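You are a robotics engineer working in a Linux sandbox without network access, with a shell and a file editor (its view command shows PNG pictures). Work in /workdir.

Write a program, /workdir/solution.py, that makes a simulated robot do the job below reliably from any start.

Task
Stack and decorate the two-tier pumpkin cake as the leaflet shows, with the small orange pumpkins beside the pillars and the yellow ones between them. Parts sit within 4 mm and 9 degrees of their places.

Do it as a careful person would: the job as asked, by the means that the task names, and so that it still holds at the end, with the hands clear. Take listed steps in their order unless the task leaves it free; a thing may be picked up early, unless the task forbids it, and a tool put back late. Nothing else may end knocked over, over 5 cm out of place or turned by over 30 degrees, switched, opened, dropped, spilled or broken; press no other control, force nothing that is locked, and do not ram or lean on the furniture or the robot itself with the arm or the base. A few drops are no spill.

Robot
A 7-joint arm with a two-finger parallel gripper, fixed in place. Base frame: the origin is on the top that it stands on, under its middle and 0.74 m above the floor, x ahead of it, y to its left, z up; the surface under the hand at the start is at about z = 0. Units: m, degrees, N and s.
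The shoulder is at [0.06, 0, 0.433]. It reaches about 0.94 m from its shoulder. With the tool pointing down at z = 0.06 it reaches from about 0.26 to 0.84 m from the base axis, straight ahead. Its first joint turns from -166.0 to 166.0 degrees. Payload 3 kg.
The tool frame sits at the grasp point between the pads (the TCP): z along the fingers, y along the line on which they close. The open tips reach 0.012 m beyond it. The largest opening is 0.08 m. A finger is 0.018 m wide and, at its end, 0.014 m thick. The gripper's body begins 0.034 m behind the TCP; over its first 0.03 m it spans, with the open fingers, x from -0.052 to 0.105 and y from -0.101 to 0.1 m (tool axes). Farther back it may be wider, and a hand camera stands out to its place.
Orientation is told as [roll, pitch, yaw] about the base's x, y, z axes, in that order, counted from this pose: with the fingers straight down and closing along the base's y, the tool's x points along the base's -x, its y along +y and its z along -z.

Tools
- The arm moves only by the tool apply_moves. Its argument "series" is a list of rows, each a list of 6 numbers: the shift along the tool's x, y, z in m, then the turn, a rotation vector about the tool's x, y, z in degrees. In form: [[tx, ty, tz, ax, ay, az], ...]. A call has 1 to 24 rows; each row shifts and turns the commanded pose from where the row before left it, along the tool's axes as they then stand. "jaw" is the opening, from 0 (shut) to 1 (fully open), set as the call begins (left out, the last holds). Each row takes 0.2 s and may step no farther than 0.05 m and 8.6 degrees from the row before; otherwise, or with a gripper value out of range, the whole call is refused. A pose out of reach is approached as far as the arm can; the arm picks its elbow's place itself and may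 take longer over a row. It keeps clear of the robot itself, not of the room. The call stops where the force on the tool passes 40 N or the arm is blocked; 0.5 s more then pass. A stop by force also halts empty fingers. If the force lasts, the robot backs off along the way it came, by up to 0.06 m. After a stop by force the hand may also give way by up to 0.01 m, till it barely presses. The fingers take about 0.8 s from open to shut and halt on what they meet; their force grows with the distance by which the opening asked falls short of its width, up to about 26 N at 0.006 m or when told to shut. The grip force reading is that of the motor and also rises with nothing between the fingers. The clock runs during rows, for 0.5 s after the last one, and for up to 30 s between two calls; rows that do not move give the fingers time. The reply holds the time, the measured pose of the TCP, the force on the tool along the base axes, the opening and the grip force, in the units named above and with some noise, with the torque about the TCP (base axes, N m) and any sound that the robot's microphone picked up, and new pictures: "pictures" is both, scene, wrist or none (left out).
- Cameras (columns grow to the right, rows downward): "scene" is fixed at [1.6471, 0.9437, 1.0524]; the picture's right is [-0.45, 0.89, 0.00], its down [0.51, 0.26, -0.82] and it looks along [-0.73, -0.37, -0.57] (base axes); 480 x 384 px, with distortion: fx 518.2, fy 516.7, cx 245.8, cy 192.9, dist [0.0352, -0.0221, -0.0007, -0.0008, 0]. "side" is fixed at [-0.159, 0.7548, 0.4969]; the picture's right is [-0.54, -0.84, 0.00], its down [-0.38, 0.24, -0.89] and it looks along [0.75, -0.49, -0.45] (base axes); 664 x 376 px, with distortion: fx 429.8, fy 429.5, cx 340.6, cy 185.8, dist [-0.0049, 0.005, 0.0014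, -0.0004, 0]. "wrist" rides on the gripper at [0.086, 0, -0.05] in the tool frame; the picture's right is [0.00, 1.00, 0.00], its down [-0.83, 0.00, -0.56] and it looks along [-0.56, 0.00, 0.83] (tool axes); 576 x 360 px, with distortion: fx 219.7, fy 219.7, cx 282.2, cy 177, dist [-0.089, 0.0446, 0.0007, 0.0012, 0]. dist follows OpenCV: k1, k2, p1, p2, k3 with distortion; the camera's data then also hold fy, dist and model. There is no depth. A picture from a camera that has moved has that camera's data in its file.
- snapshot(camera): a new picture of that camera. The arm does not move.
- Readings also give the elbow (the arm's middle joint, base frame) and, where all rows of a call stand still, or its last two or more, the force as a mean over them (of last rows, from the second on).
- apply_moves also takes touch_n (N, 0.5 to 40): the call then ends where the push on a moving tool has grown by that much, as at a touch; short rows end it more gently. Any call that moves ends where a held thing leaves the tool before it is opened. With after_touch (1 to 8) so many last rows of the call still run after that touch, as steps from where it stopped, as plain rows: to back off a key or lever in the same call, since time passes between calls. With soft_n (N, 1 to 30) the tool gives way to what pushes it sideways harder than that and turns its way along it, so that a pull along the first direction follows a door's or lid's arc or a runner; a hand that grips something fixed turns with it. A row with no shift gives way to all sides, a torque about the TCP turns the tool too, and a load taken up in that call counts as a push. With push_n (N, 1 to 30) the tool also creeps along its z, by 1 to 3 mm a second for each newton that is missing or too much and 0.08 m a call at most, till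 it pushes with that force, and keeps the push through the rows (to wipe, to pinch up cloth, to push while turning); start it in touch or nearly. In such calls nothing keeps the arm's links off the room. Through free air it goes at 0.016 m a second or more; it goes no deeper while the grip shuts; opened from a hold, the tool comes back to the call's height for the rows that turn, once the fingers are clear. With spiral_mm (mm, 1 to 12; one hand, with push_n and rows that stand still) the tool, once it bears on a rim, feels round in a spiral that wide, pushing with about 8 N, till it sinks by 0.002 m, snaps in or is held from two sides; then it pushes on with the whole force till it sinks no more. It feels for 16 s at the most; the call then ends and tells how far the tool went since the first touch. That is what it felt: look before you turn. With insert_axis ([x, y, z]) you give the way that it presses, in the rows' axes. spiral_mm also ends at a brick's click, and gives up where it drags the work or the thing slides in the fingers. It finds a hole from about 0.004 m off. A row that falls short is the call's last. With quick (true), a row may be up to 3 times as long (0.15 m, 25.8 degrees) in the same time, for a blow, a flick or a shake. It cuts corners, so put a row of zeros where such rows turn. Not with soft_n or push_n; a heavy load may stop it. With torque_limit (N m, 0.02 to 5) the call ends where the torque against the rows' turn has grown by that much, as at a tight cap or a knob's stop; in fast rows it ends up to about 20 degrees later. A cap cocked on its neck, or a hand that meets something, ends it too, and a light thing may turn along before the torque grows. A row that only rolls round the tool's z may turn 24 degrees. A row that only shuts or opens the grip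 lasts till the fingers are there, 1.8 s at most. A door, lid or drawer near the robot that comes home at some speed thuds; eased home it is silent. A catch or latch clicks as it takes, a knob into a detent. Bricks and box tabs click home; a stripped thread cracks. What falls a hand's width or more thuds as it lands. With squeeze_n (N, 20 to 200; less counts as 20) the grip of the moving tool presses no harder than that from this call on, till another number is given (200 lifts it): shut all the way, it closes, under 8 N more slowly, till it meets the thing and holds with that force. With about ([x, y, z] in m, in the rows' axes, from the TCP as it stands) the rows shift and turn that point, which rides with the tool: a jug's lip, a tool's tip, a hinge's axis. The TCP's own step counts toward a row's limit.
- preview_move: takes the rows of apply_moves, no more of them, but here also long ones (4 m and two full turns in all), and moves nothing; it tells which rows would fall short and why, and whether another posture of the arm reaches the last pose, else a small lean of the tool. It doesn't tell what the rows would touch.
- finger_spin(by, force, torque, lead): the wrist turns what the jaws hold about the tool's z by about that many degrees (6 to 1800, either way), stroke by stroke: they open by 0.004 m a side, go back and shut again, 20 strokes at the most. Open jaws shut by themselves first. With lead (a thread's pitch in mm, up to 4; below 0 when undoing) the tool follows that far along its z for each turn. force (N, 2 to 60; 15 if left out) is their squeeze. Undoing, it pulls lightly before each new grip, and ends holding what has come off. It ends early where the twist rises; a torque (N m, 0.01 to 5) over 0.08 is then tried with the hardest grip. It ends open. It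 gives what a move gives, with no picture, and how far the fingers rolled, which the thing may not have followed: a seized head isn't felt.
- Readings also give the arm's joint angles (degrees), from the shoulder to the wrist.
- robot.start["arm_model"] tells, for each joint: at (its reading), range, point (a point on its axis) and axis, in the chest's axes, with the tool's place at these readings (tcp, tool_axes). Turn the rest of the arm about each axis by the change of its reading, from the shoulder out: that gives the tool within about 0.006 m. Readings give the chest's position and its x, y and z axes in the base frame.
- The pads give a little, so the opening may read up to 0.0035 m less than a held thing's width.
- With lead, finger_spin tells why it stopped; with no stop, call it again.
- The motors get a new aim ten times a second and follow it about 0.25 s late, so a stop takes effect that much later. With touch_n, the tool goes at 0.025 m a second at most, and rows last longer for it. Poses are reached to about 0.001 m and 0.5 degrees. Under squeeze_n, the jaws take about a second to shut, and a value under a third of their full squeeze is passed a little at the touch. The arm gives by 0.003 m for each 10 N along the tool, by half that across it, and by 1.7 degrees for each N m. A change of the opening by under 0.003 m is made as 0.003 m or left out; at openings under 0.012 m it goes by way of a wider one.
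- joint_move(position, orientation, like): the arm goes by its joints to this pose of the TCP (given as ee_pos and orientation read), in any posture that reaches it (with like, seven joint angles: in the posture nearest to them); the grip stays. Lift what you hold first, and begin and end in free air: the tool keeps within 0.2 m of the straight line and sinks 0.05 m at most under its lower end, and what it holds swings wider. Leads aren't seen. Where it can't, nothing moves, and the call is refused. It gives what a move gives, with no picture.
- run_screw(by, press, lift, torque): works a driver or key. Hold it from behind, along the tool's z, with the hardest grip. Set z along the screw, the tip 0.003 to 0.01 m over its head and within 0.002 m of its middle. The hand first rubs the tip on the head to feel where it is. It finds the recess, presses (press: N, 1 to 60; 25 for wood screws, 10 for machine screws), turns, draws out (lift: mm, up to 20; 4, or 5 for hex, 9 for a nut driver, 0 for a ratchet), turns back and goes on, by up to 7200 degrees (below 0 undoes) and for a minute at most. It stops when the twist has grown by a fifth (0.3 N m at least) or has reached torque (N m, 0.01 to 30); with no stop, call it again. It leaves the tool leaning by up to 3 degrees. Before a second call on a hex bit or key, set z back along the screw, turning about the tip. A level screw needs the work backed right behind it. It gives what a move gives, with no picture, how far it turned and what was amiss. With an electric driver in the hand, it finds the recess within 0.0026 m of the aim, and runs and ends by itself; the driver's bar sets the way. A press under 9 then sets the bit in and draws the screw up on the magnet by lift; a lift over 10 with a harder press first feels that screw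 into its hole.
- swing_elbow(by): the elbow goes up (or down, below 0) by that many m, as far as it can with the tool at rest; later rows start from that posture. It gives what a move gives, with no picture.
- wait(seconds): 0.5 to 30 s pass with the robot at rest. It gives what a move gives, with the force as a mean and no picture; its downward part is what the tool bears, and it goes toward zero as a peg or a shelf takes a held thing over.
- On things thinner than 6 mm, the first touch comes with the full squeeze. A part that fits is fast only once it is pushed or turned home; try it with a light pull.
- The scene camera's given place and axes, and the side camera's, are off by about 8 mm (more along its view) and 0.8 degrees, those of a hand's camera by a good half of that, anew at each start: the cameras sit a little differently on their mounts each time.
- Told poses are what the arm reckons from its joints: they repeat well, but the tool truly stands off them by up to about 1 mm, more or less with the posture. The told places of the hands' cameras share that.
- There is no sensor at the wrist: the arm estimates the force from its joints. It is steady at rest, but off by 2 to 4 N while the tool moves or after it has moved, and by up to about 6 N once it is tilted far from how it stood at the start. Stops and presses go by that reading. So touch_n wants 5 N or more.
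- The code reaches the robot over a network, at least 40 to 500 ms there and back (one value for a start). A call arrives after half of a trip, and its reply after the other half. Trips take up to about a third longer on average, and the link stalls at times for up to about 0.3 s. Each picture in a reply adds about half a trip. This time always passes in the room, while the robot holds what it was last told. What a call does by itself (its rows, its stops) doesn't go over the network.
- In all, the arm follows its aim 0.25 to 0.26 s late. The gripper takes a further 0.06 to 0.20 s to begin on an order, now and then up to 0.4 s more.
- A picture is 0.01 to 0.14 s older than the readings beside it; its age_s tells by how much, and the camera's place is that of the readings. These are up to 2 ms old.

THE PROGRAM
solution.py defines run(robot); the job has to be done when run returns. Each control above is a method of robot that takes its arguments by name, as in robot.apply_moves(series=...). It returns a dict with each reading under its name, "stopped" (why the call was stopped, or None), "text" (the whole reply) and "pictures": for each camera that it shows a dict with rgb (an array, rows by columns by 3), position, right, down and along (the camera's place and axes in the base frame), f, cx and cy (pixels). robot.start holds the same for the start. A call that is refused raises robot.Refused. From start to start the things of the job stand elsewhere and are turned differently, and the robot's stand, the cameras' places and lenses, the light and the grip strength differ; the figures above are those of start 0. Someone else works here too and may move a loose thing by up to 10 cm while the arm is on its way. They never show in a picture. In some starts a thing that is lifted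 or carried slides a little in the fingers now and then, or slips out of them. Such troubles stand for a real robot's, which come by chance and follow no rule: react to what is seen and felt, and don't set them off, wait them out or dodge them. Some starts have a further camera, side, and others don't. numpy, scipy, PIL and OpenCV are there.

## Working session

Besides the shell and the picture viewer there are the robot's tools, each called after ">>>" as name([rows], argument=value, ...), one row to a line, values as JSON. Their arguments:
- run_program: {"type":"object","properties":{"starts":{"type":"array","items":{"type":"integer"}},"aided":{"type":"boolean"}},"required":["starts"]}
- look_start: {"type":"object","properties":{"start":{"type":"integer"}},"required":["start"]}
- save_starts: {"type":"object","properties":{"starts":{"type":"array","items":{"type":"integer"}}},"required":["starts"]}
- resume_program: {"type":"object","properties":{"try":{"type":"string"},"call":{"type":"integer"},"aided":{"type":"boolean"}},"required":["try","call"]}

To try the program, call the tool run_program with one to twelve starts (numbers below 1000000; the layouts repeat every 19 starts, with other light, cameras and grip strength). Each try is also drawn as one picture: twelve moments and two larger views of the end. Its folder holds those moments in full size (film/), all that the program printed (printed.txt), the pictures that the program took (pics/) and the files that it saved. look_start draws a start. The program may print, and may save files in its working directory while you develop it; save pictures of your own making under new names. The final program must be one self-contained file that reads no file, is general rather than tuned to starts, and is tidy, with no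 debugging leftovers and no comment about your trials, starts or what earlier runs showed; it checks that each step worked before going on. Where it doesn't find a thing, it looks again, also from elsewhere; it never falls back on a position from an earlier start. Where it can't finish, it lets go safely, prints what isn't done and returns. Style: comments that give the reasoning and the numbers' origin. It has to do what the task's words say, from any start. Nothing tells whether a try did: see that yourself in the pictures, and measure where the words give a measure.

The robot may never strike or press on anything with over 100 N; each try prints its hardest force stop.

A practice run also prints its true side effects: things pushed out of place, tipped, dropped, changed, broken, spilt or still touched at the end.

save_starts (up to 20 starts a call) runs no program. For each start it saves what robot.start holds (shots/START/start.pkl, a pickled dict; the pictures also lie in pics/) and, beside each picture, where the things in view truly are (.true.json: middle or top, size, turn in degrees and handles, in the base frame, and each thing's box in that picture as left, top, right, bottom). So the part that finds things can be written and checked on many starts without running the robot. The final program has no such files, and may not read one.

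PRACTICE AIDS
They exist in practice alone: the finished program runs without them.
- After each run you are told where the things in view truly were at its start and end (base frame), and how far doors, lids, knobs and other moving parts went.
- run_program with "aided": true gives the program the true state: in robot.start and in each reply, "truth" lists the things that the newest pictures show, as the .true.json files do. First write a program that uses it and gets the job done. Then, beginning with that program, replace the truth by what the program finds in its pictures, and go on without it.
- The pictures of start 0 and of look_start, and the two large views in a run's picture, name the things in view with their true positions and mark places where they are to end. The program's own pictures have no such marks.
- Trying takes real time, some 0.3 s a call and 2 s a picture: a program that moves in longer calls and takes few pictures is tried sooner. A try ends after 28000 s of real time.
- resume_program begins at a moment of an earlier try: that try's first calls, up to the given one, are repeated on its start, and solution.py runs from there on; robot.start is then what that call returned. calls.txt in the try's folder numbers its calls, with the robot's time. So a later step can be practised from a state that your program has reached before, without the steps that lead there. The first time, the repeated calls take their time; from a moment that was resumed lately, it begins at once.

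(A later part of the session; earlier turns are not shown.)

```bash
cd /workdir; cat src/p5_run.py
```

```text
# ----------------------------------------------------------------------------------- the job

class Job:
    ATTEMPTS = 7        # at each step; a fallen part may take four of them

    def __init__(self, robot):
        self.robot, self.arm, self.table = robot, Arm(robot), Table()
        self.planner = Planner(self.arm)
        self.mount, self.calibrated = np.zeros(6), False
        self.held = None        # a Grip or a HeldTier
        self.origin = None      # the Way by which the held thing was taken, up to the last pose passed
        self.lost_at = None     # where a part left the hand, till it has been looked for
        self.doubted = []       # where a part seemed to wait, but didn't
        self.sandwich, self.strength = SANDWICH, 26.0       # the full squeeze; the pillars' grips tell it anew

    # ------------------------------------------------------------------------------ moving

    def load(self):
        if self.held is None:
            return []
        return [part_balls(self.held) if isinstance(self.held, Grip) else tier_balls(self.held)]

    def check_hold(self):
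        """A hard part keeps the jaws apart (the pads give by up to 5 mm); the soft tier is checked by sight."""
        grip, width = self.held, self.arm.width
        if not isinstance(grip, Grip) or -0.006 < width - 2 * grip.kind.radius < 0.003:
            return
        if grip.kind not in (ORANGE, YELLOW) or not 0.001 < width < 0.005:
            self.held, self.lost_at = None, self.arm.p
            raise Trouble(f'the {grip.kind.name} is not in the fingers')
        if not grip.by_stem:        # its body has slid past the pads, which takes 2 cm
            self.held = grip._replace(tip=self.origin.note.tip - 0.02 * grip.axis, by_stem=True)
            raise Trouble(f'the {grip.kind.name} hangs by its stem')

    def follow(self, motion):
        """A stop for a lost thing also comes when it has only slid; then the move goes on."""
        for _ in range(3):
            stopped = motion()
            self.check_hold()
            if not stopped:
                return
            if 'left the tool' not in stopped:
                break
            if isinstance(self.held, HeldTier) and self.sandwich_force() < 0.3 * SANDWICH_FORCE:
                self.held = None
                raise Trouble('the small tier slipped out of the grip')
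        raise Trouble(f'the arm was stopped ({stopped})')

    def go(self, p, R, **options):
        self.follow(lambda: self.arm.move(p, R, **options))

    def plan(self, ways, obstacles, what, least=0.001):
        way = self.planner.best(ways, obstacles, least)
        if way is None:
            raise Trouble(f'there is no free way to {what}')
        return way

    def travel(self, way):
        balls = np.vstack([hand_balls(self.arm.width), *self.load()])
        low = isinstance(self.held, Grip) and self.held.kind not in RODS    # a rod may hang lower than is known
        self.follow(lambda: self.planner.travel(way, self.table.obstacles(), balls, bool(self.held), low))

    def back_off(self):
        """Out from between things after a step has failed; a hand that is high up is clear already."""
        arm = self.arm
        if self.table.obstacles().gap(posed(np.vstack([hand_balls(arm.width), *self.load()]), arm.p, arm.R)) < 0.01:
            arm.move(arm.p + 0.04 * (UP if self.held else way_out(arm.R)), arm.R, step=0.005)

    # ----------------------------------------------------------------------------- looking

    def past_the_hand(self, picture, hidden=()):
        carried = finger_balls(self.arm.width) + self.load()
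        return View(picture, self.mount, [posed(balls, self.arm.p, self.arm.R) for balls in carried] + list(hidden))

    def view(self, hidden=()):
        picture = self.arm.picture()
        self.check_hold()
        return self.past_the_hand(picture, hidden)

    def look_at(self, points, distance, slants, earlier=None, toward=None, hidden=()):
        """Goes where the points are in view, but not to an `earlier` place of the camera."""
        earlier = [] if earlier is None else earlier
        balls = np.vstack([hand_balls(self.arm.width), *self.load()])
        ways = view_ways(points, distance, slants, balls, earlier, toward)
        self.travel(self.plan(ways, self.table.obstacles(), 'look from', least=0.012))
        view = self.view(hidden)
        earlier.append(view.origin)
        return view

    def glance(self):
        """A first idea of the cake and the leaflet from the fixed camera, good to about 2 cm."""
        view = View(self.robot.start['pictures']['scene'])
        for middle, _, _ in search(view, CAKE_PATTERN, grid([0.3, 0], 0.75, 0.02), 0.02, least=0.7):
            self.table.cake, self.table.leaflet = Disc(middle, 0.0), find_leaflet(view, middle, least=0.55)

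    def overview(self):
        """From high up: the cake roughly, the leaflet and the two boards; sweeps the table if need be."""
        table, earlier = self.table, []
        sweep = [0.5 * heading(azimuth) for azimuth in (0, 35, -35, 70, -70)]
        middle = table.cake.middle if table.cake else sweep.pop(0)
        for _ in range(9):
            points = circle(0.25, 0.03)
            if table.leaflet:       # the boards lie left and right of the cake, as the leaflet faces it
                points = points * [0.8, 1.5, 1] @ turned('z', table.leaflet.yaw).T
            view = self.look_at(middle + points, 0.46, (5, 15, -10), earlier)
            found = search(view, CAKE_FROM_ABOVE, grid(middle, 0.3, 0.015), 0.015, least=0.6)
            if found:
                middle = found[0][0]
                table.leaflet = (find_leaflet(view, middle, table.leaflet) or find_leaflet(view, middle)
                                 or table.leaflet)
                table.patches = blue_patches(view, middle)
                if table.leaflet and len(table.patches) == 2:
                    table.cake = Disc(middle, table.cake.yaw if table.cake else 0.0)
                    return view
            elif sweep:
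                middle = sweep.pop(0)
        raise Trouble('the cake, the leaflet and the two boards were not all found')

    def calibrate(self):
        """The hand's camera is up to 1 cm off its told place; the cake's holes, seen from four sides, tell how."""
        table, views, cakes = self.table, [], []
        for turn, slant in ((-70, 28), (70, 28), (0, 38), (0, -10), (-35, 10), (35, 10)):
            view = self.look_at(table.cake.middle + circle(0.09, CAKE_TOP), 0.21, (slant,),
                                toward=azimuth_of(table.cake.middle) + turn)
            cake = find_cake(view, table.cake.middle, 0.04, table.filled)
            if cake:
                views, cakes = views + [view], cakes + [cake]
            if len(views) == 4:
                mount, cake, misfit = calibrate(views, cakes, table.filled)
                if misfit < 1.2:
                    self.mount, self.calibrated, table.cake = mount, True, cake
                    return
                break
        raise Trouble("the cake's holes were not seen in the same places from four sides")

    def locate_cake(self):
        """By its marks; once the small tier covers those, by the topmost hole."""
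        table, earlier = self.table, []
        for _ in range(3):
            top = table.stacked[-1][1] if table.stacked else CAKE_TOP
            view = self.look_at(table.cake.middle + circle(0.09, top), 0.23, (5, 18), earlier)
            if table.stacked:
                radius = PICK_HOLE if len(table.stacked) == 1 else STICK_HOLE
                hole = find_hole(view, at_height(table.cake.middle, top), radius, 0.025)
                cake = None if hole is None else table.cake._replace(middle=at_height(hole, 0))
            else:
                cake = find_cake(view, table.cake.middle, 0.12, table.filled)
            if cake:
                table.cake = cake
                return
        raise Trouble('the cake is not where it was')

    def missing(self):
        """The kinds of which fewer are known than the cake still needs."""
        needed = [place.kind for place in PLACES + TOPPINGS if place not in self.table.filled]
        known = [kind for kind, _ in self.table.waiting] + ([self.held.kind] if isinstance(self.held, Grip) else [])
        return [kind for kind in set(needed) if known.count(kind) < needed.count(kind)]

    def look_at_boards(self):
        """Finds the parts and the small tier; looks from other sides while something is missing."""
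        table, earlier = self.table, []
        table.waiting, table.tier = [], None
        # What stands on the cake must not be taken for a part on a board behind it.
        cake = [np.c_[np.vstack([circle(r, z) for z in (0, top)]) + [x, y, 0], np.zeros(24)]
                for x, y, r, _, top in table.drums()]
        for patch in table.patches * 4:
            points = np.vstack([patch[::3], patch[::7] + 0.09 * UP])
            view = self.look_at(points, 0.3, (15, 5, -15, 28), earlier, hidden=cake)
            poses = on_blue(view, grid(patch.mean(axis=0), 0.2, 0.003))
            for shape, count in ((PILLAR, 3), (LARGE, 1), (ORANGE, 6), (STICK, 1)):
                for kind, spot in find_parts(view, shape, poses, count):
                    if all(apart(spot, other) > 0.03 for _, other in table.waiting):
                        table.waiting.append((kind, spot))
            if table.tier is None and not table.stacked:
                table.tier = find_tier(view, patch.mean(axis=0), 0.15)
                if table.tier is not None:
                    table.board = find_board(view, table.tier) or table.board
            if not self.missing() and (table.stacked or table.tier is not None and table.board):
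                return

    def survey(self):
        view = self.overview()
        if self.calibrated:
            self.locate_cake()
        else:
            self.calibrate()
            view.remount(self.mount)
            self.table.leaflet = find_leaflet(view, self.table.cake.middle, self.table.leaflet) or self.table.leaflet
        self.look_at_boards()

    # ------------------------------------------------------------------- the upright parts

    def pick(self, kind):
        table, arm = self.table, self.arm
        least = -0.002 if kind is STICK else 0.001      # under the robot's plate a finger may have to brush it
        options = [(self.planner.best(pick_ways(kind, spot), table.obstacles(skip=spot), least), spot)
                   for other, spot in table.waiting if other is kind]
        way, spot = min(options, key=lambda option: option[0].cost if option[0] else np.inf)
        if way is None:
            self.doubt(spot, f'there is no free way to the {kind.name}')
        arm.jaws(kind.opening)
        self.travel(way)
        # Measured again from the very posture that takes it, so that the arm's own errors cancel.
        found = find_parts(self.view(), kind, grid(spot, 0.006, 0.003), 1)
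        if not found or found[0][0] is not kind or apart(found[0][1], spot) > 0.006:
            self.doubt(spot, f'the {kind.name} is not where it was')
        table.waiting = [entry for entry in table.waiting if entry[1] is not spot]
        table.holders.append((kind, spot))
        self.take(way._replace(poses=[(p + found[0][1] - spot, R) for p, R in way.poses]))

    def doubt(self, spot, why):
        """What is taken for a waiting part a second time, and again isn't one, may be a fallen one."""
        self.table.waiting = [entry for entry in self.table.waiting if entry[1] is not spot]
        if any(apart(spot, other) < 0.02 for other in self.doubted):
            self.lost_at = spot
        self.doubted.append(spot)
        raise Trouble(why)

    def take(self, way, fallen=False):
        """Beside a fallen part the fingers feel their way, and may meet the ground a little early."""
        arm, kind, (grasp, R) = self.arm, way.note.kind, way.poses[2]
        self.go(*way.poses[1])
        if fallen:
            arm.move(grasp, R, step=0.003, touch_n=10)
            if np.linalg.norm(grasp - arm.p) > 0.005:
                raise Trouble(f'the fingers did not get down beside the {kind.name}')
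            way = way._replace(note=way.note._replace(tip=way.note.tip + R.T @ (grasp - arm.p)))
            for opening in np.linspace(way.note.opening, 2 * kind.radius + 0.003, 3)[1:]:
                arm.jaws(opening)       # a finger that arrives at full speed flings it away
        else:
            self.go(grasp, R, step=0.008)
        # The full squeeze cracks cinnamon, and would shoot a slipping pumpkin out like a pip.
        arm.jaws(0.0, squeeze_n=200 if kind is PILLAR else 20)
        self.held, self.origin = way.note, way
        self.check_hold()
        if kind is PILLAR:
            self.strength = arm.squeeze
        self.go(*way.poses[3], step=0.006)
        self.go(*way.poses[4])

    def fallen_candidates(self, kind, spots):
        """What looks like that part and is not a known thing: (middle, yaw, the height that it lies on).

        The gold card's shaded rim looks just like the stick, so that is left out too.
        """
        table, earlier = self.table, []
        for spot in spots:
            try:
                view = self.look_at(at_height(spot, 0) + circle(0.18, 0), 0.36, (5, 15, 28), earlier)
            except Trouble:
                continue
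            grounds = [(spot, 0.22, BOARD_TOP / 2), (table.cake.middle, CAKE_RADIUS, CAKE_TOP)]
            rim = (*table.cake.middle[:2], GOLD_RADIUS + 0.01, 0, 0.02)
            things = table.obstacles(floor=0.0, more=[rim] * (kind is STICK))
            for middle, reach, ground in grounds + [(table.cake.middle, TIER_RADIUS, TIER_TOP)] * bool(table.stacked):
                found = find_lying(view, kind, middle, reach, ground)
                for p, yaw in sorted(found, key=lambda pose: apart(pose[0], spot)):
                    if apart(p, middle) < reach and things.gap(sight_balls(p, view.origin, 0.0)) > -0.002:
                        yield p, yaw, ground

    def inspect(self, kind, middle, yaw, ground):
        """A candidate from three sides; returns its pose, or None if it isn't that part, and the views."""
        earlier, sides = [], (yaw if kind in RODS else azimuth_of(middle)) + np.array([-90, 90, 0])
        views = [self.look_at(middle + circle(0.06, 0), 0.19, (32, 22, 12), earlier, side) for side in sides]
        sightings = [(view, *found) for view in views for found in find_lying(view, kind, middle, 0.02, ground)[:1]]
        return fit_lying(kind, *zip(*sightings)) if len(sightings) > 1 else None, views

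    def find_fallen(self, kind):
        """Looks where it was lost, then twice over the table."""
        spots = [self.table.cake.middle] + [patch.mean(axis=0) for patch in self.table.patches]
        spots, self.lost_at, tried = [self.lost_at] * (self.lost_at is not None) + 2 * spots, None, []
        for middle, yaw, ground in self.fallen_candidates(kind, spots):
< truncated lines 275-389 >
...   """
        arm, start = self.arm, 0.002 + min(0.005, self.slide() / 5)
        self.go(over + start * UP, R, step=0.004, rest=2)
        forces, sag = [arm.force[2]], arm.p[2] - over[2] - start
        for depth in (*np.arange(0.0009 - start, 0.0035, 0.0009), 0.0045, 0.006, 0.008):
            self.go(over - depth * UP, R, rest=2)
            forces.append(arm.force[2])
            pressing = forces[-1] - forces[-4:][0] > 3.2 or forces[-1] - forces[0] > 4
            if pressing or arm.p[2] - (over[2] - depth) - sag > 0.0015:
                self.go(over + (start + 0.003) * UP, R)
                return False
        return True

    def lower_in(self, place, hole, R):
        """A touch stops the arm 0.25 s late, so the rows are short: a part that binds would dent the cake."""
        table, arm, kind = self.table, self.arm, place.kind
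        aim = hole - R @ self.held.tip
        self.go(aim + 0.02 * UP, R, step=0.01)
        self.follow(lambda: arm.align(aim + 0.008 * UP, R, self.held.tip))
        tries = aim + NEAR_MISSES @ turned('z', azimuth_of(np.cross(R[:, 1], UP))).T
        over = next((p for p in [aim, *tries] if self.enters(p, R)), None)      # twice at the aim: a reading may stray
        if over is None:
            raise Trouble(f'the {kind.name} did not go into its hole')
        depth = sinking(self.held, over, R, table.top(table.hole(place)))
        arm.move(over - depth * UP, R, step=0.0012, touch_n=6)
        self.check_hold()
        # From 2 cm deep on it is guided, and slips on when let go; a slide in the grip makes the depth less sure.
        if over[2] - arm.p[2] < min(depth / 2, 0.02 + self.slide()):
            self.go(over + 0.008 * UP, R, step=0.005)
            raise Trouble(f'the {kind.name} stuck in its hole')

    def set_in(self, place):
        """Returns whether the part is then seen in its place."""
        table, arm, kind = self.table, self.arm, place.kind
        hole, R = self.come_over(place)
        try:
            self.lower_in(place, hole, R)
        except Trouble:
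            if self.held and not self.held.by_stem:     # else it slipped right over its hole, and may have gone in
                raise
        self.held = self.lost_at = None
        arm.jaws(kind.opening - 0.004 * (kind is not STICK))
        table.filled.add(place)
        if not place.ring:
            table.stacked.append((kind.radius, seated_top(kind, hole[2])))
        self.go(arm.aim[0] - 0.03 * R[:, 2], R, step=0.01)
        self.go(arm.aim[0] + 0.03 * UP, R)
        return stands_in(self.view(), kind, hole)

    def confirm(self, place):
        """Looks from elsewhere. A hole counts as taken, and is kept clear of, till it is seen empty."""
        table, kind, earlier = self.table, place.kind, []
        hole = table.hole(place)
        for _ in range(3):
            view = self.look_at(hole + circle(0.04, 0.02), 0.2, (30, 40), earlier)
            if stands_in(view, kind, hole):
                return
            if find_hole(view, hole, HOLES[kind], 0.002) is not None:
                table.filled.remove(place)
                del table.stacked[len(table.stacked) - (not place.ring):]
                self.lost_at = hole
                break
        raise Trouble(f'the {kind.name} does not stand in its hole')

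    def add_part(self, place):
        if place in self.table.filled:
            return self.confirm(place)
        if self.lost_at is not None and self.table.holders:
            self.check_holder()
        if self.held is None and self.lost_at is None and any(kind is place.kind for kind, _ in self.table.waiting):
            self.pick(place.kind)
        elif self.held is None:
            self.pick_up(place)
        if not self.set_in(place):
            self.confirm(place)

    # ---------------------------------------------------------------------- the small tier

    def measure_tier(self):
        """The tier and its board in one picture, so that the one is known well against the other."""
        table, earlier = self.table, []
        for _ in range(3):
            points = table.board.middle + board_edges(0.01, 3)[0] @ turned('z', table.board.yaw).T
            view = self.look_at(points, 0.3, (10, 0, 25), earlier)
            tier, board = find_tier(view, table.board.middle, 0.03), find_board(view, table.board.middle)
            if tier is not None and board:
                table.tier, table.board = tier, board
                return
        raise Trouble('the small tier is not on its pedestal')

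    def overhang_tier(self, azimuth):
        table, short = self.table, 0.0
        for pushes in range(5):
            goal = table.board.middle + OVERHANG * heading(azimuth)
            if apart(table.tier, goal) < 0.002:
                return
            # Leaning fingers meet the rounded edge late; a second push makes up for what the first fell short by.
            ahead = unit(at_height(goal - table.tier, 0))
            way = self.plan(push_ways(table.tier, goal + short * ahead), table.obstacles(), 'the small tier')
            self.arm.jaws(PUSH_OPENING)
            self.travel(way)
            self.follow(lambda: self.arm.align(*way.poses[1]))
            self.go(*way.poses[2], step=0.002)
            for pose in way.poses[3:]:
                self.go(*pose)
            self.arm.jaws(FULL_OPENING)
            self.measure_tier()
            short = 0.0 if pushes % 2 else np.clip((goal - table.tier) @ ahead, 0, 0.004)
        raise Trouble('the small tier did not slide to the edge of its pedestal')

    def sight_held_tier(self):
        """Measures the tier in the grip; returns a view of what lies beyond it."""
        arm, picture = self.arm, self.arm.picture()
        view = View(picture, self.mount, [posed(balls, arm.p, arm.R) for balls in finger_balls(arm.width)])
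        for droop, out in ((0, 0), (8, 0.002), (0, 0.008), (14, 0.006)):     # it turns about the lower pad's tip
            turn, pivot = turned('x', droop), np.array([0, self.held.middle[1], 0.012])
            middle = pivot + turn @ (self.held.middle + [0, 0, out] - pivot)
            fit = fit_tier(view, arm.p + arm.R @ middle, arm.R @ turn @ self.held.axis, squashed=0.13)
            if fit:
                self.held = self.held._replace(middle=arm.R.T @ (fit[0] - arm.p), axis=arm.R.T @ fit[1])
                return self.past_the_hand(picture)
        raise Trouble('the small tier is not seen in the grip')

    def scoop_tier(self):
        """Brings the lower finger under the plate; returns the journey, its first poses and the jaws' order."""
        table, arm = self.table, self.arm
        arm.jaws(FULL_OPENING, squeeze_n=200)
        self.measure_tier()
        # The hand's model is generous at its lower end, which has to come within a hair of the table.
        obstacles = table.obstacles(skip=table.board.middle, floor=-0.01)
        way = self.plan(tier_ways(table.board, table.cake), obstacles, 'the small tier', least=0.0005)
        azimuth = way.note.azimuth
        self.overhang_tier(azimuth)
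        # The jaws jerk on by several mm if something soft leaves them short of their order.
        order = arm.order_rounded_down(self.sandwich - JAW_GIVE * SANDWICH_FORCE / self.strength)
        self.travel(way)
        self.follow(lambda: arm.align(*scoop_poses(table.board.middle, azimuth)[1]))
        fit = fit_tier(self.view(), at_height(table.tier, PEDESTAL_TOP), UP, (SANDWICH - self.sandwich) / TIER_HEIGHT)
        if fit is None:
            raise Trouble('the small tier is not where it was')
        # Sideways the hand lines up with the tier; ahead it is the pedestal that limits it.
        overhang = (table.tier - table.board.middle) @ heading(azimuth)
        poses = scoop_poses(fit[0] - overhang * heading(azimuth), azimuth)
        for pose in poses[2:5]:
            self.go(*pose, step=0.004)
        for pose in poses[5:len(SCOOP) + 1]:
            self.go(*pose, step=0.002, turn=1.0)
        return way.note, poses, order

    def sandwich_force(self):
        """A single reading is off by up to 0.7 N."""
        self.arm.wait(1.5)
        forces = []
        for _ in range(6):
            self.arm.stay()
            forces.append(self.arm.squeeze)
        return np.mean(forces)

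    def take_tier(self):
        """The grip is tried in small lifts, while the tier's far edge would still come down on the pedestal."""
        journey, poses, order = self.scoop_tier()
        self.arm.jaws(order)
        self.held, self.origin = WELL_HELD._replace(offset=journey.offset), Way(0.0, poses[:len(SCOOP) + 1], None)
        self.table.tier = None
        force = self.sandwich_force()
        firm = force > 0.7 * SANDWICH_FORCE
        for pose in poses[len(SCOOP) + 1:]:
            if not firm:
                self.sandwich -= max(0.001, round((SANDWICH_FORCE - force) / SPONGE_STIFFNESS, 3))
                raise Trouble('the small tier sits loosely in the grip')
            self.origin.poses.append(pose)
            self.go(*pose, step=0.003 if pose is not poses[-1] else 0.01, turn=1.5)
            self.sight_held_tier()
            # Farther out than 45 mm the pad is on the cake's rounded edge, and it works its way out.
            firm = self.held.middle[2] < 0.045 and self.held.axis[1] > np.cos(np.radians(4.5))
        return journey

    def return_tier(self):
        """Back onto the pedestal, and out the way that the hand came."""
        arm, poses = self.arm, self.origin.poses
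        if apart(arm.p, poses[-1][0]) > 0.02:
            self.carry_tier(poses[-1], max(arm.p[2], poses[-1][0][2]))
        for pose in poses[:len(SCOOP) - 1:-1]:
            arm.move(*pose, step=0.004, turn=1.5)
        self.held = None
        arm.jaws(TIER_HEIGHT + 0.001)
        back = 0.0035 * unit(at_height(-arm.R[:, 2], 0))    # else the opening finger may land on the pedestal's rim
        self.go(arm.aim[0] + back, arm.aim[1])
        arm.jaws(FULL_OPENING)
        for p, R in poses[len(SCOOP) - 1::-1]:
            self.go(p + back, R, step=0.005, turn=1.5)

    def carry_tier(self, pose, height):
        """In slow rows: a joint move jolts enough to work it loose."""
        for p, R in carry_poses((self.arm.p, self.arm.R), pose, height) + [pose]:
            if self.planner.posture(p, R, self.arm.q) is None:
                raise Trouble('there is no free way for the small tier')
            self.go(p, R, step=0.005, turn=1.7)

    def seat_tier(self, journey):
        """Returns whether the tier is then seen in its place."""
        table, arm = self.table, self.arm
        self.carry_tier(stack_poses(self.held, table.cake, journey.pillar)[0], journey.height)
        # The tier and the pillars' mouths in one picture: the camera's errors are the same for both.
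        mouths = sight_marks(self.sight_held_tier(), table.cake, table.filled)
        if len(mouths) < 2:
            raise Trouble('the pillars are not where they were')
        shift = at_height(np.mean([p - table.hole(place) for place, p in mouths.items()], axis=0), 0)
        cake = table.cake._replace(middle=table.cake.middle + shift)
        poses = stack_poses(self.held, cake, journey.pillar)
        self.follow(lambda: arm.align(*poses[1]))
        for pose in poses[2:len(LOWER)]:
            self.go(*pose, step=0.002)
        self.held = None
        arm.jaws(FULL_OPENING)
        table.stacked.append((TIER_RADIUS, TIER_TOP))
        for pose in poses[len(LOWER):-2]:
            self.go(*pose, step=0.003, turn=1.5)
        self.go(*poses[-2], step=0.01)
        view = self.view()
        self.go(*poses[-1])
        return sits_on_pillars(view, cake)

    def stack_tier(self):
        table, earlier = self.table, []
        if not table.stacked:
            self.locate_cake()
            if self.seat_tier(self.take_tier()):
                return
        points = table.cake.middle + circle(TIER_RADIUS, PILLAR_TOP + TIER_HEIGHT / 2)
        if not any(sits_on_pillars(self.look_at(points, 0.2, (55, 45), earlier), table.cake) for _ in range(3)):
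            raise Trouble('the small tier does not sit on its pillars')

    # ---------------------------------------------------------------------------- the whole

    def put_back(self):
        """Takes the held part back to its holder; one that had fallen is laid down so that it can be taken better."""
        arm, planned = self.arm, self.origin.note
        poses = [(p - R @ (self.held.tip - planned.tip), R) for p, R in self.origin.poses]
        (grasp, R), lifted, shift = poses[2], poses[3][0], NEAR_MISSES[0]
        if np.linalg.norm(arm.p - grasp) > 0.008:       # else it has hardly left its place
            above = Way(0.0, poses[-1:], self.origin.balls[-1:])
            self.travel(self.plan([above], self.table.obstacles(), 'put it down', least=-0.01))
            for shift in NEAR_MISSES:
                self.go(lifted + shift, R, step=0.006)
                arm.move(grasp + shift, R, step=0.002, touch_n=10)
                if arm.p[2] < grasp[2] + 0.006:
                    break
        self.held, self.lost_at = None, None if (R @ planned.axis)[2] > 0.9 else arm.p
        arm.jaws(planned.opening)
        for p, R in poses[1::-1]:
            self.go(p + shift, R, step=0.005)

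    def get_clear(self, empty_handed):
        if isinstance(self.held, HeldTier):
            self.return_tier()
        if self.held and self.held.by_stem:
            self.put_back()
        self.back_off()
        if self.held and empty_handed:
            self.put_back()

    def attempt(self, step, *arguments):
        """After a trouble everything is looked at anew, as things may have been moved; a lost part is sought first."""
        for failures in range(self.ATTEMPTS):
            try:
                if failures:
                    self.get_clear(empty_handed=failures % 2 == 0)
                if (failures or not self.table.patches) and self.lost_at is None:
                    self.survey()
                return step(*arguments)
            except Exception as trouble:    # also a refused call, or a picture that upsets a fit
                last = trouble
        raise Trouble(last)

    def give_up(self, trouble):
        try:
            self.get_clear(empty_handed=True)
        except Exception as further:
            print(f'Could not put the held thing back: {further}.')
        left = [place.kind.name for place in PLACES + TOPPINGS if place not in self.table.filled]
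        print(f'Stopped: {trouble}. Not done:', ', '.join(left + ['small tier'] * (not self.table.stacked)))

    def run(self):
        self.glance()
        try:
            for place in PLACES:
                self.attempt(self.add_part, place)
            self.attempt(self.stack_tier)
            for place in TOPPINGS:
                self.attempt(self.add_part, place)
        except Trouble as trouble:
            self.give_up(trouble)


def run(robot):
    Job(robot).run()
```

```bash
cd /workdir; sed -n 275,392p src/p5_run.py; cat dev/mk.sh dev/debug.py
```

```text
            if sum(apart(middle, other) < 0.02 for other in tried) < 2:
                tried.append(middle)
                with contextlib.suppress(Trouble):      # a candidate out of reach is no reason to stop looking
                    fit, views = self.inspect(kind, middle, yaw, ground)
                    if fit and self.table.has_room(kind, fit.tip + (kind.grip - kind.foot) * fit.axis):
                        return fit, views
        raise Trouble(f'no {kind.name} was found')

    def pick_up(self, place):
        """Takes a part that has fallen. If it can't be set in as it is then held, it is laid down for a better grip."""
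        table, kind = self.table, place.kind
        (tip, axis, _), views = self.find_fallen(kind)
        if tilt_of(axis) < 25:
            raise Trouble(f'the {kind.name} stands in a holder')
        # The fingers may have to go down to the table, so the boards count, and nearby their very edges.
        middle = at_height(tip + (kind.grip - kind.foot) * axis, 0)
        near = grid(middle, 0.06, 0.006) + BOARD_TOP * UP
        blue = np.any([view.read('blue', view.pixels(near)) > 0.5 for view in views], axis=0)
        flat = [table.card()] + [(*p[:2], 0.0045, 0, BOARD_TOP) for p in near[blue]]
        flat += [(*p[:2], 0.02, 0, BOARD_TOP) for p in np.vstack(table.patches) if 0.07 < apart(p, middle) < 0.14]
        things = table.obstacles(floor=0.0, more=flat)
        way = self.plan(fallen_ways(kind, tip, axis), things, f'the fallen {kind.name}', least=0.0)
        self.arm.jaws(way.note.opening)
        self.travel(way)
        self.take(way, fallen=True)
        self.origin = self.laying_way() or self.origin
        if self.setting_way(place) is None:
            self.put_back()
            raise Trouble(f'the {kind.name} could not be taken the right way round')

    def laying_way(self):
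        """To the roomiest spot from which the held part can be taken well, else to any."""
        things = self.table.obstacles(floor=0.0)
        pairs = sorted(laying_ways(self.held, self.table.patches, self.arm.p),
                       key=lambda pair: -min(map(things.gap_along, pair)))
        for ways in pairs + [pair[:1] for pair in pairs]:
            if all(self.planner.best([way], things) for way in ways[::-1]):
                return ways[0]
        return None

    def check_holder(self):
        """A part that slips on the way up may drop straight back into its holder."""
        kind, spot = self.table.holders[-1]
        way = self.planner.best(pick_ways(kind, spot), self.table.obstacles(skip=spot), -0.002)
        if way and apart(self.lost_at, spot) < 0.03:
            self.arm.jaws(kind.opening)
            self.travel(way)
            if find_parts(self.view(), kind, grid(spot, 0.003, 0.003), 1):
                self.table.waiting.append(self.table.holders.pop())
                self.lost_at = None

    def sight_held_part(self):
        """Measures the part in the grip, where it may have slid or turned; returns a view of what lies beyond it."""
        arm, picture = self.arm, self.arm.picture()
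        self.check_hold()
        view, (kind, tip, axis, *_) = View(picture, self.mount), self.origin.note
        if kind in RODS and abs(axis @ unit(CAMERA)) > 0.8:     # seen end on, it shows neither a slide nor a turn
            return self.past_the_hand(picture)
        fit = fit_held(view, kind, arm.p, arm.R, tip, axis)
        if fit:
            # The lean is measured to 2.5 degrees only, and a pillar that is set by that much binds in its hole.
            seen = arm.R.T @ fit.axis
            known = max(self.held.axis, axis, key=seen.dot)
            axis = known if known @ seen > np.cos(np.radians(4)) else seen
            self.held = self.held._replace(tip=arm.R.T @ (fit.tip - arm.p), axis=axis)
        return self.past_the_hand(picture)

    def sight_hole(self, view, place):
        """The hole as this picture has it; one that doesn't show is inferred from the nearest marks."""
        table = self.table
        hole = table.hole(place)
        if unit(view.origin - hole)[2] < 0.5:       # at so flat a look, a mm of height counts as two ahead
            return None
        if not place.ring:
            return find_hole(view, hole, HOLES[place.kind], 0.005)
        marks = sight_marks(view, table.cake, table.filled)
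        if place in marks or not marks:
            return marks.get(place)
        return hole + np.average([at_height(p - table.hole(other), 0) for other, p in marks.items()], axis=0,
                                 weights=[(apart(p, hole) + 0.02) ** -2 for p in marks.values()])

    def setting_way(self, place):
        table, hole = self.table, self.table.hole(place)
        return self.planner.best(set_ways(self.held, hole, table.top(hole)), table.obstacles(sink=hole[2]))

    def come_over(self, place):
        """Brings the held part to its hole; returns the hole and the tool's axes.

        Part and hole are measured in one picture, so that the camera's errors are the same for both.
        """
        table, confirmed = self.table, False
        for _ in range(4):
            expected, planned, way = table.hole(place), self.held, self.setting_way(place)
            if way is None:
                raise Trouble('there is no free way to the hole')
            self.travel(way)
            hole = self.sight_hole(self.sight_held_part(), place)
            if self.held.axis is not planned.axis:
                continue        # the hand has to lean otherwise, and needs room for that
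            if hole is not None or confirmed:
                return expected if hole is None else hole, upright(self.held, way.note)
            self.locate_cake()
            confirmed = apart(table.hole(place), expected) < 0.003
        raise Trouble('the hole was not found')

    def slide(self):
        return np.linalg.norm(self.held.tip - self.origin.note.tip)

    def enters(self, over, R):
        """Sinks the tip 8 mm, feeling at rest after each step, as the force is unsteady on the move.

        A tip beside the hole meets up to 4 N for each mm, which shows within three steps and before
        the 7 N that dent; the reading's drift and the friction in the hole build up more slowly.
        After a slide the tip's height is off by up to a fifth of it, so the steps begin that much higher.
        """
        arm, start = self.arm, 0.002 + min(0.005, self.slide() / 5)
        self.go(over + start * UP, R, step=0.004, rest=2)
        forces, sag = [arm.force[2]], arm.p[2] - over[2] - start
cd /workdir; cat src/p1_arm.py src/p0_kit.py src/p2_plan.py src/p3_see.py src/p4_job.py src/p5_run.py "$@" > solution.py; python -m py_compile solution.py


# ---- development wrapper (not part of the final program)
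import pickle, sys, time, traceback, warnings
np.set_printoptions(suppress=True, precision=1, linewidth=200)
QUIET = False; _log = open('log.txt', 'w'); _all = open('all.txt', 'w'); _S = dict(n=0, calls=0, job=None, truth={})
def L(*a):
    j = _S['job']; print('%5.0f c%d' % (j.arm.reply['clock'], _S['calls']), *a, file=_log, flush=True)
class _Counted:
    def __init__(s, r): s._r = r; s.start = r.start; s.Refused = r.Refused
    def __getattr__(s, n):
        f = getattr(s._r, n)
        def g(**k):
            r = f(**k); _S['calls'] += 1
            if n != 'snapshot': print(_S['calls'], n[:5], len(k.get('series', [])), 'jaw %.4f' % (k['jaw'] * .08) if 'jaw' in k else '', r['clock'], r['ee_pos'], r['orientation'], r['contact_force'], r['grip_width'], r['grip_force'], (r.get('stopped') or '')[:40], [round(a) for a in r['joint angles']], file=_all, flush=True)
            j = _S['job']
            if j and j.table.leaflet and j.table.cake and _S['calls'] > 3 and n != 'snapshot':
                ob = j.table.obstacles(); b = forearm_balls(*j.planner.kin.forward(np.array(r['joint angles']))[2:]); gg = (ob.gap(b), ob.room_gap(b))
                if gg[0] < 0.003 or gg[1] < -0.005: L('   TIGHT', n[:5], np.round(np.array(gg) * 1e3), r['joint angles'])
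            if r.get('stopped'): L('   STOP', n, r['stopped'][:70], r.get('contact_force'))
            for key in ('sound', 'sounds'):
                if r.get(key): L('   SOUND', r[key])
            return r
        return g
_pic = Arm.picture
def _picture(self):
    pic = _pic(self); f = sys._getframe(1); names = []
    while f: names.append(f.f_code.co_name); f = f.f_back
    tag = [n for n in names if n not in ('view', 'look_at', 'w', '<genexpr>', '<lambda>', '<listcomp>')][0].replace('_', '')
    j = _S['job']; d = dict(pic); del d['rgb']
    d.update(ee_pos=self.p, R=self.R, truth=self.reply.get('truth'), w=self.width, tag=tag, mount=j.mount, png=cv2.imencode('.png', pic['rgb'])[1],
             held=j.held and ((j.held.kind.name, j.held.tip, j.held.axis) if isinstance(j.held, Grip) else tuple(j.held)))
    pickle.dump(d, open(f"s{_S['n']:03d}_{tag}.pkl", 'wb')); _S['n'] += 1; _S['now'] = d['truth'] or []
    for t in _S['now']:
        if t['name'] in ('large cake tier', 'cake leaflet', 'tier board', 'decoration board', 'small cake tier'):
            o = _S['truth'].get(t['name']); _S['truth'][t['name']] = t
            if o and t['name'] != 'small cake tier' and (np.abs(np.array(o['centre']) - t['centre']).max() > 0.0015 or abs(wrap(o['yaw'] - t['yaw'])) > 1.5):
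                L('   CHANGE', t['name'], o['centre'], o['yaw'], '->', t['centre'], t['yaw'])
    return pic
Arm.picture = _picture
_NM = {'pillar': 'cake pillar', 'orange pumpkin': 'small sugar pumpkin', 'yellow pumpkin': 'small sugar pumpkin', 'large pumpkin': 'large sugar pumpkin', 'cinnamon stick': 'cinnamon stick'}
def _near(kind, p):
    c = [t for t in _S.get('now', []) if t['name'] == _NM[kind.name]]
    return min(c, key=lambda t: np.linalg.norm(np.array(t['centre']) - p)) if c else None
def _inhand(j):
    g = j.held; k = g.kind; m = j.arm.p + j.arm.R @ (g.tip + g.axis * (k.top - k.foot) / 2); t = _near(k, m)
    return t and (j.arm.R.T @ (t['centre'] - m) * 1e3, t['tilt'])
def _lying(k, f):
    m = f.tip + f.axis * (k.top - k.foot) / 2; t = _near(k, m)
    return t and (m * 1e3, 'err', (t['centre'] - m) * 1e3, 'tilt', round(np.degrees(np.arccos(f.axis[2]))), t['tilt'], 'share', round(f.share, 2))
def _tier(j):
    t = _S['truth'].get('small cake tier'); return t and (t['centre'], t['yaw'], t['tilt'])
def _placed(j, r, place):
    h = j.table.cake.hole(place) if place.ring else at_height(j.table.cake.middle, 0.2); t = _near(place.kind, h)
    return t and ((t['centre'] - h)[:2] * 1e3, t['foot_top_z'], t['tilt'])
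_after = dict(
    glance=lambda j, r: (j.table.cake, j.table.leaflet), overview=lambda j, r: (j.table.cake.middle * 1e3, j.table.leaflet.middle * 1e3, [len(p) for p in j.table.patches]),
    calibrate=lambda j, r: (j.mount * 1e3, j.table.cake.middle * 1e3, round(j.table.cake.yaw, 1)), locate_cake=lambda j, r: (j.table.cake.middle * 1e3, round(j.table.cake.yaw, 1)),
    look_at_boards=lambda j, r: ([k.name for k in j.missing()], len(j.table.waiting), j.table.tier is not None, 'pics', _S['n']),
    pick=lambda j, r, k: (k.name, j.arm.width, np.round(j.arm.q)), come_over=lambda j, r, p: (_inhand(j), 'slid', (j.held.tip - j.origin.note.tip) * 1e3, (j.held.axis - j.origin.note.axis) * 57.3), enters=lambda j, r, *a: r or None or 'MISS',
    find_fallen=lambda j, r, k: (k.name, _lying(k, r[0])), pick_up=lambda j, r, k: (j.arm.width, round(lean_of(j.held.axis)), j.held.tip * 1e3), confirm=lambda j, r, p: '', check_holder=lambda j, r: j.lost_at is None, add_part=lambda j, r, p: True, survey=lambda j, r: True,
    set_in=_placed, measure_tier=lambda j, r: ((j.table.tier - j.table.board.middle) * 1e3, round(j.table.board.yaw, 1), _tier(j)),
    sight_held_tier=lambda j, r: (j.held.middle * 1e3, j.held.axis * 57.3, round(j.held.offset), j.arm.width, j.arm.squeeze, _tier(j), np.round(j.arm.q)),
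    sandwich_force=lambda j, r: (j.sandwich, j.arm.width, round(r, 1)), return_tier=lambda j, r: '', stack_tier=lambda j, r: _tier(j), put_back=lambda j, r: '', back_off=lambda j, r: '')
def _wrap(name, after):
    f = getattr(Job, name)
    def w(self, *a, **k):
        try: r = f(self, *a, **k)
        except Exception as e:
            if not getattr(e, 'told', 0):
                e.told = 1; L('TROUBLE in', name, e, 'pic', _S['n'] - 1); QUIET or print("TROUBLE", name, str(e)[:60])
                if not isinstance(e, Trouble): print('EXCEPTION'); L(traceback.format_exc())
            raise
        try: s = after(self, r, *a)
        except Exception as e: s = repr(e)
        if s is not True or name == 'check_holder': L(name, *(s if isinstance(s, tuple) else [s]))
        return r
    setattr(Job, name, w)
for _n, _a in _after.items():
    if hasattr(Job, _n): _wrap(_n, _a)
def run(robot):
    _S['job'] = job = Job(_Counted(robot)); t0 = time.process_time()
    job.run(); L('END cpu %.0f' % (time.process_time() - t0))
for _n in ('PILLAR', 'ORANGE', 'YELLOW', 'LARGE', 'STICK'): _S[globals()[_n].name] = _n
Kind.__repr__ = lambda k: _S[k.name]
def _save(name):
    f = getattr(Job, name)
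    def w(self, *a):
        with np.printoptions(precision=7, threshold=99999, suppress=True):
            open(f"state{_S['calls']:03d}_{name}.txt", 'w').write(repr(dict(table=vars(self.table), mount=self.mount, calibrated=self.calibrated, held=self.held, origin=self.origin and self.origin._replace(balls=[np.array([[0, 0, 0, 0.]])] * 5), lost_at=self.lost_at, strength=self.strength)))
        return f(self, *a)
    setattr(Job, name, w)
for _n in ('add_part', 'stack_tier', 'take_tier', 'set_in', 'survey', 'sight_held_tier'): _save(_n)
def restore(robot, text):
    _S['job'] = job = Job(_Counted(robot)); s = eval(text, dict(globals(), array=np.array))
    vars(job.table).update(s.pop('table')); vars(job).update(s); return job
def tr(robot, name='small cake tier'):
    for c in ('wrist', 'scene'):
        o = [t for t in robot.snapshot(camera=c)['truth'] if t['name'] == name]
        if o: return o[0]
```

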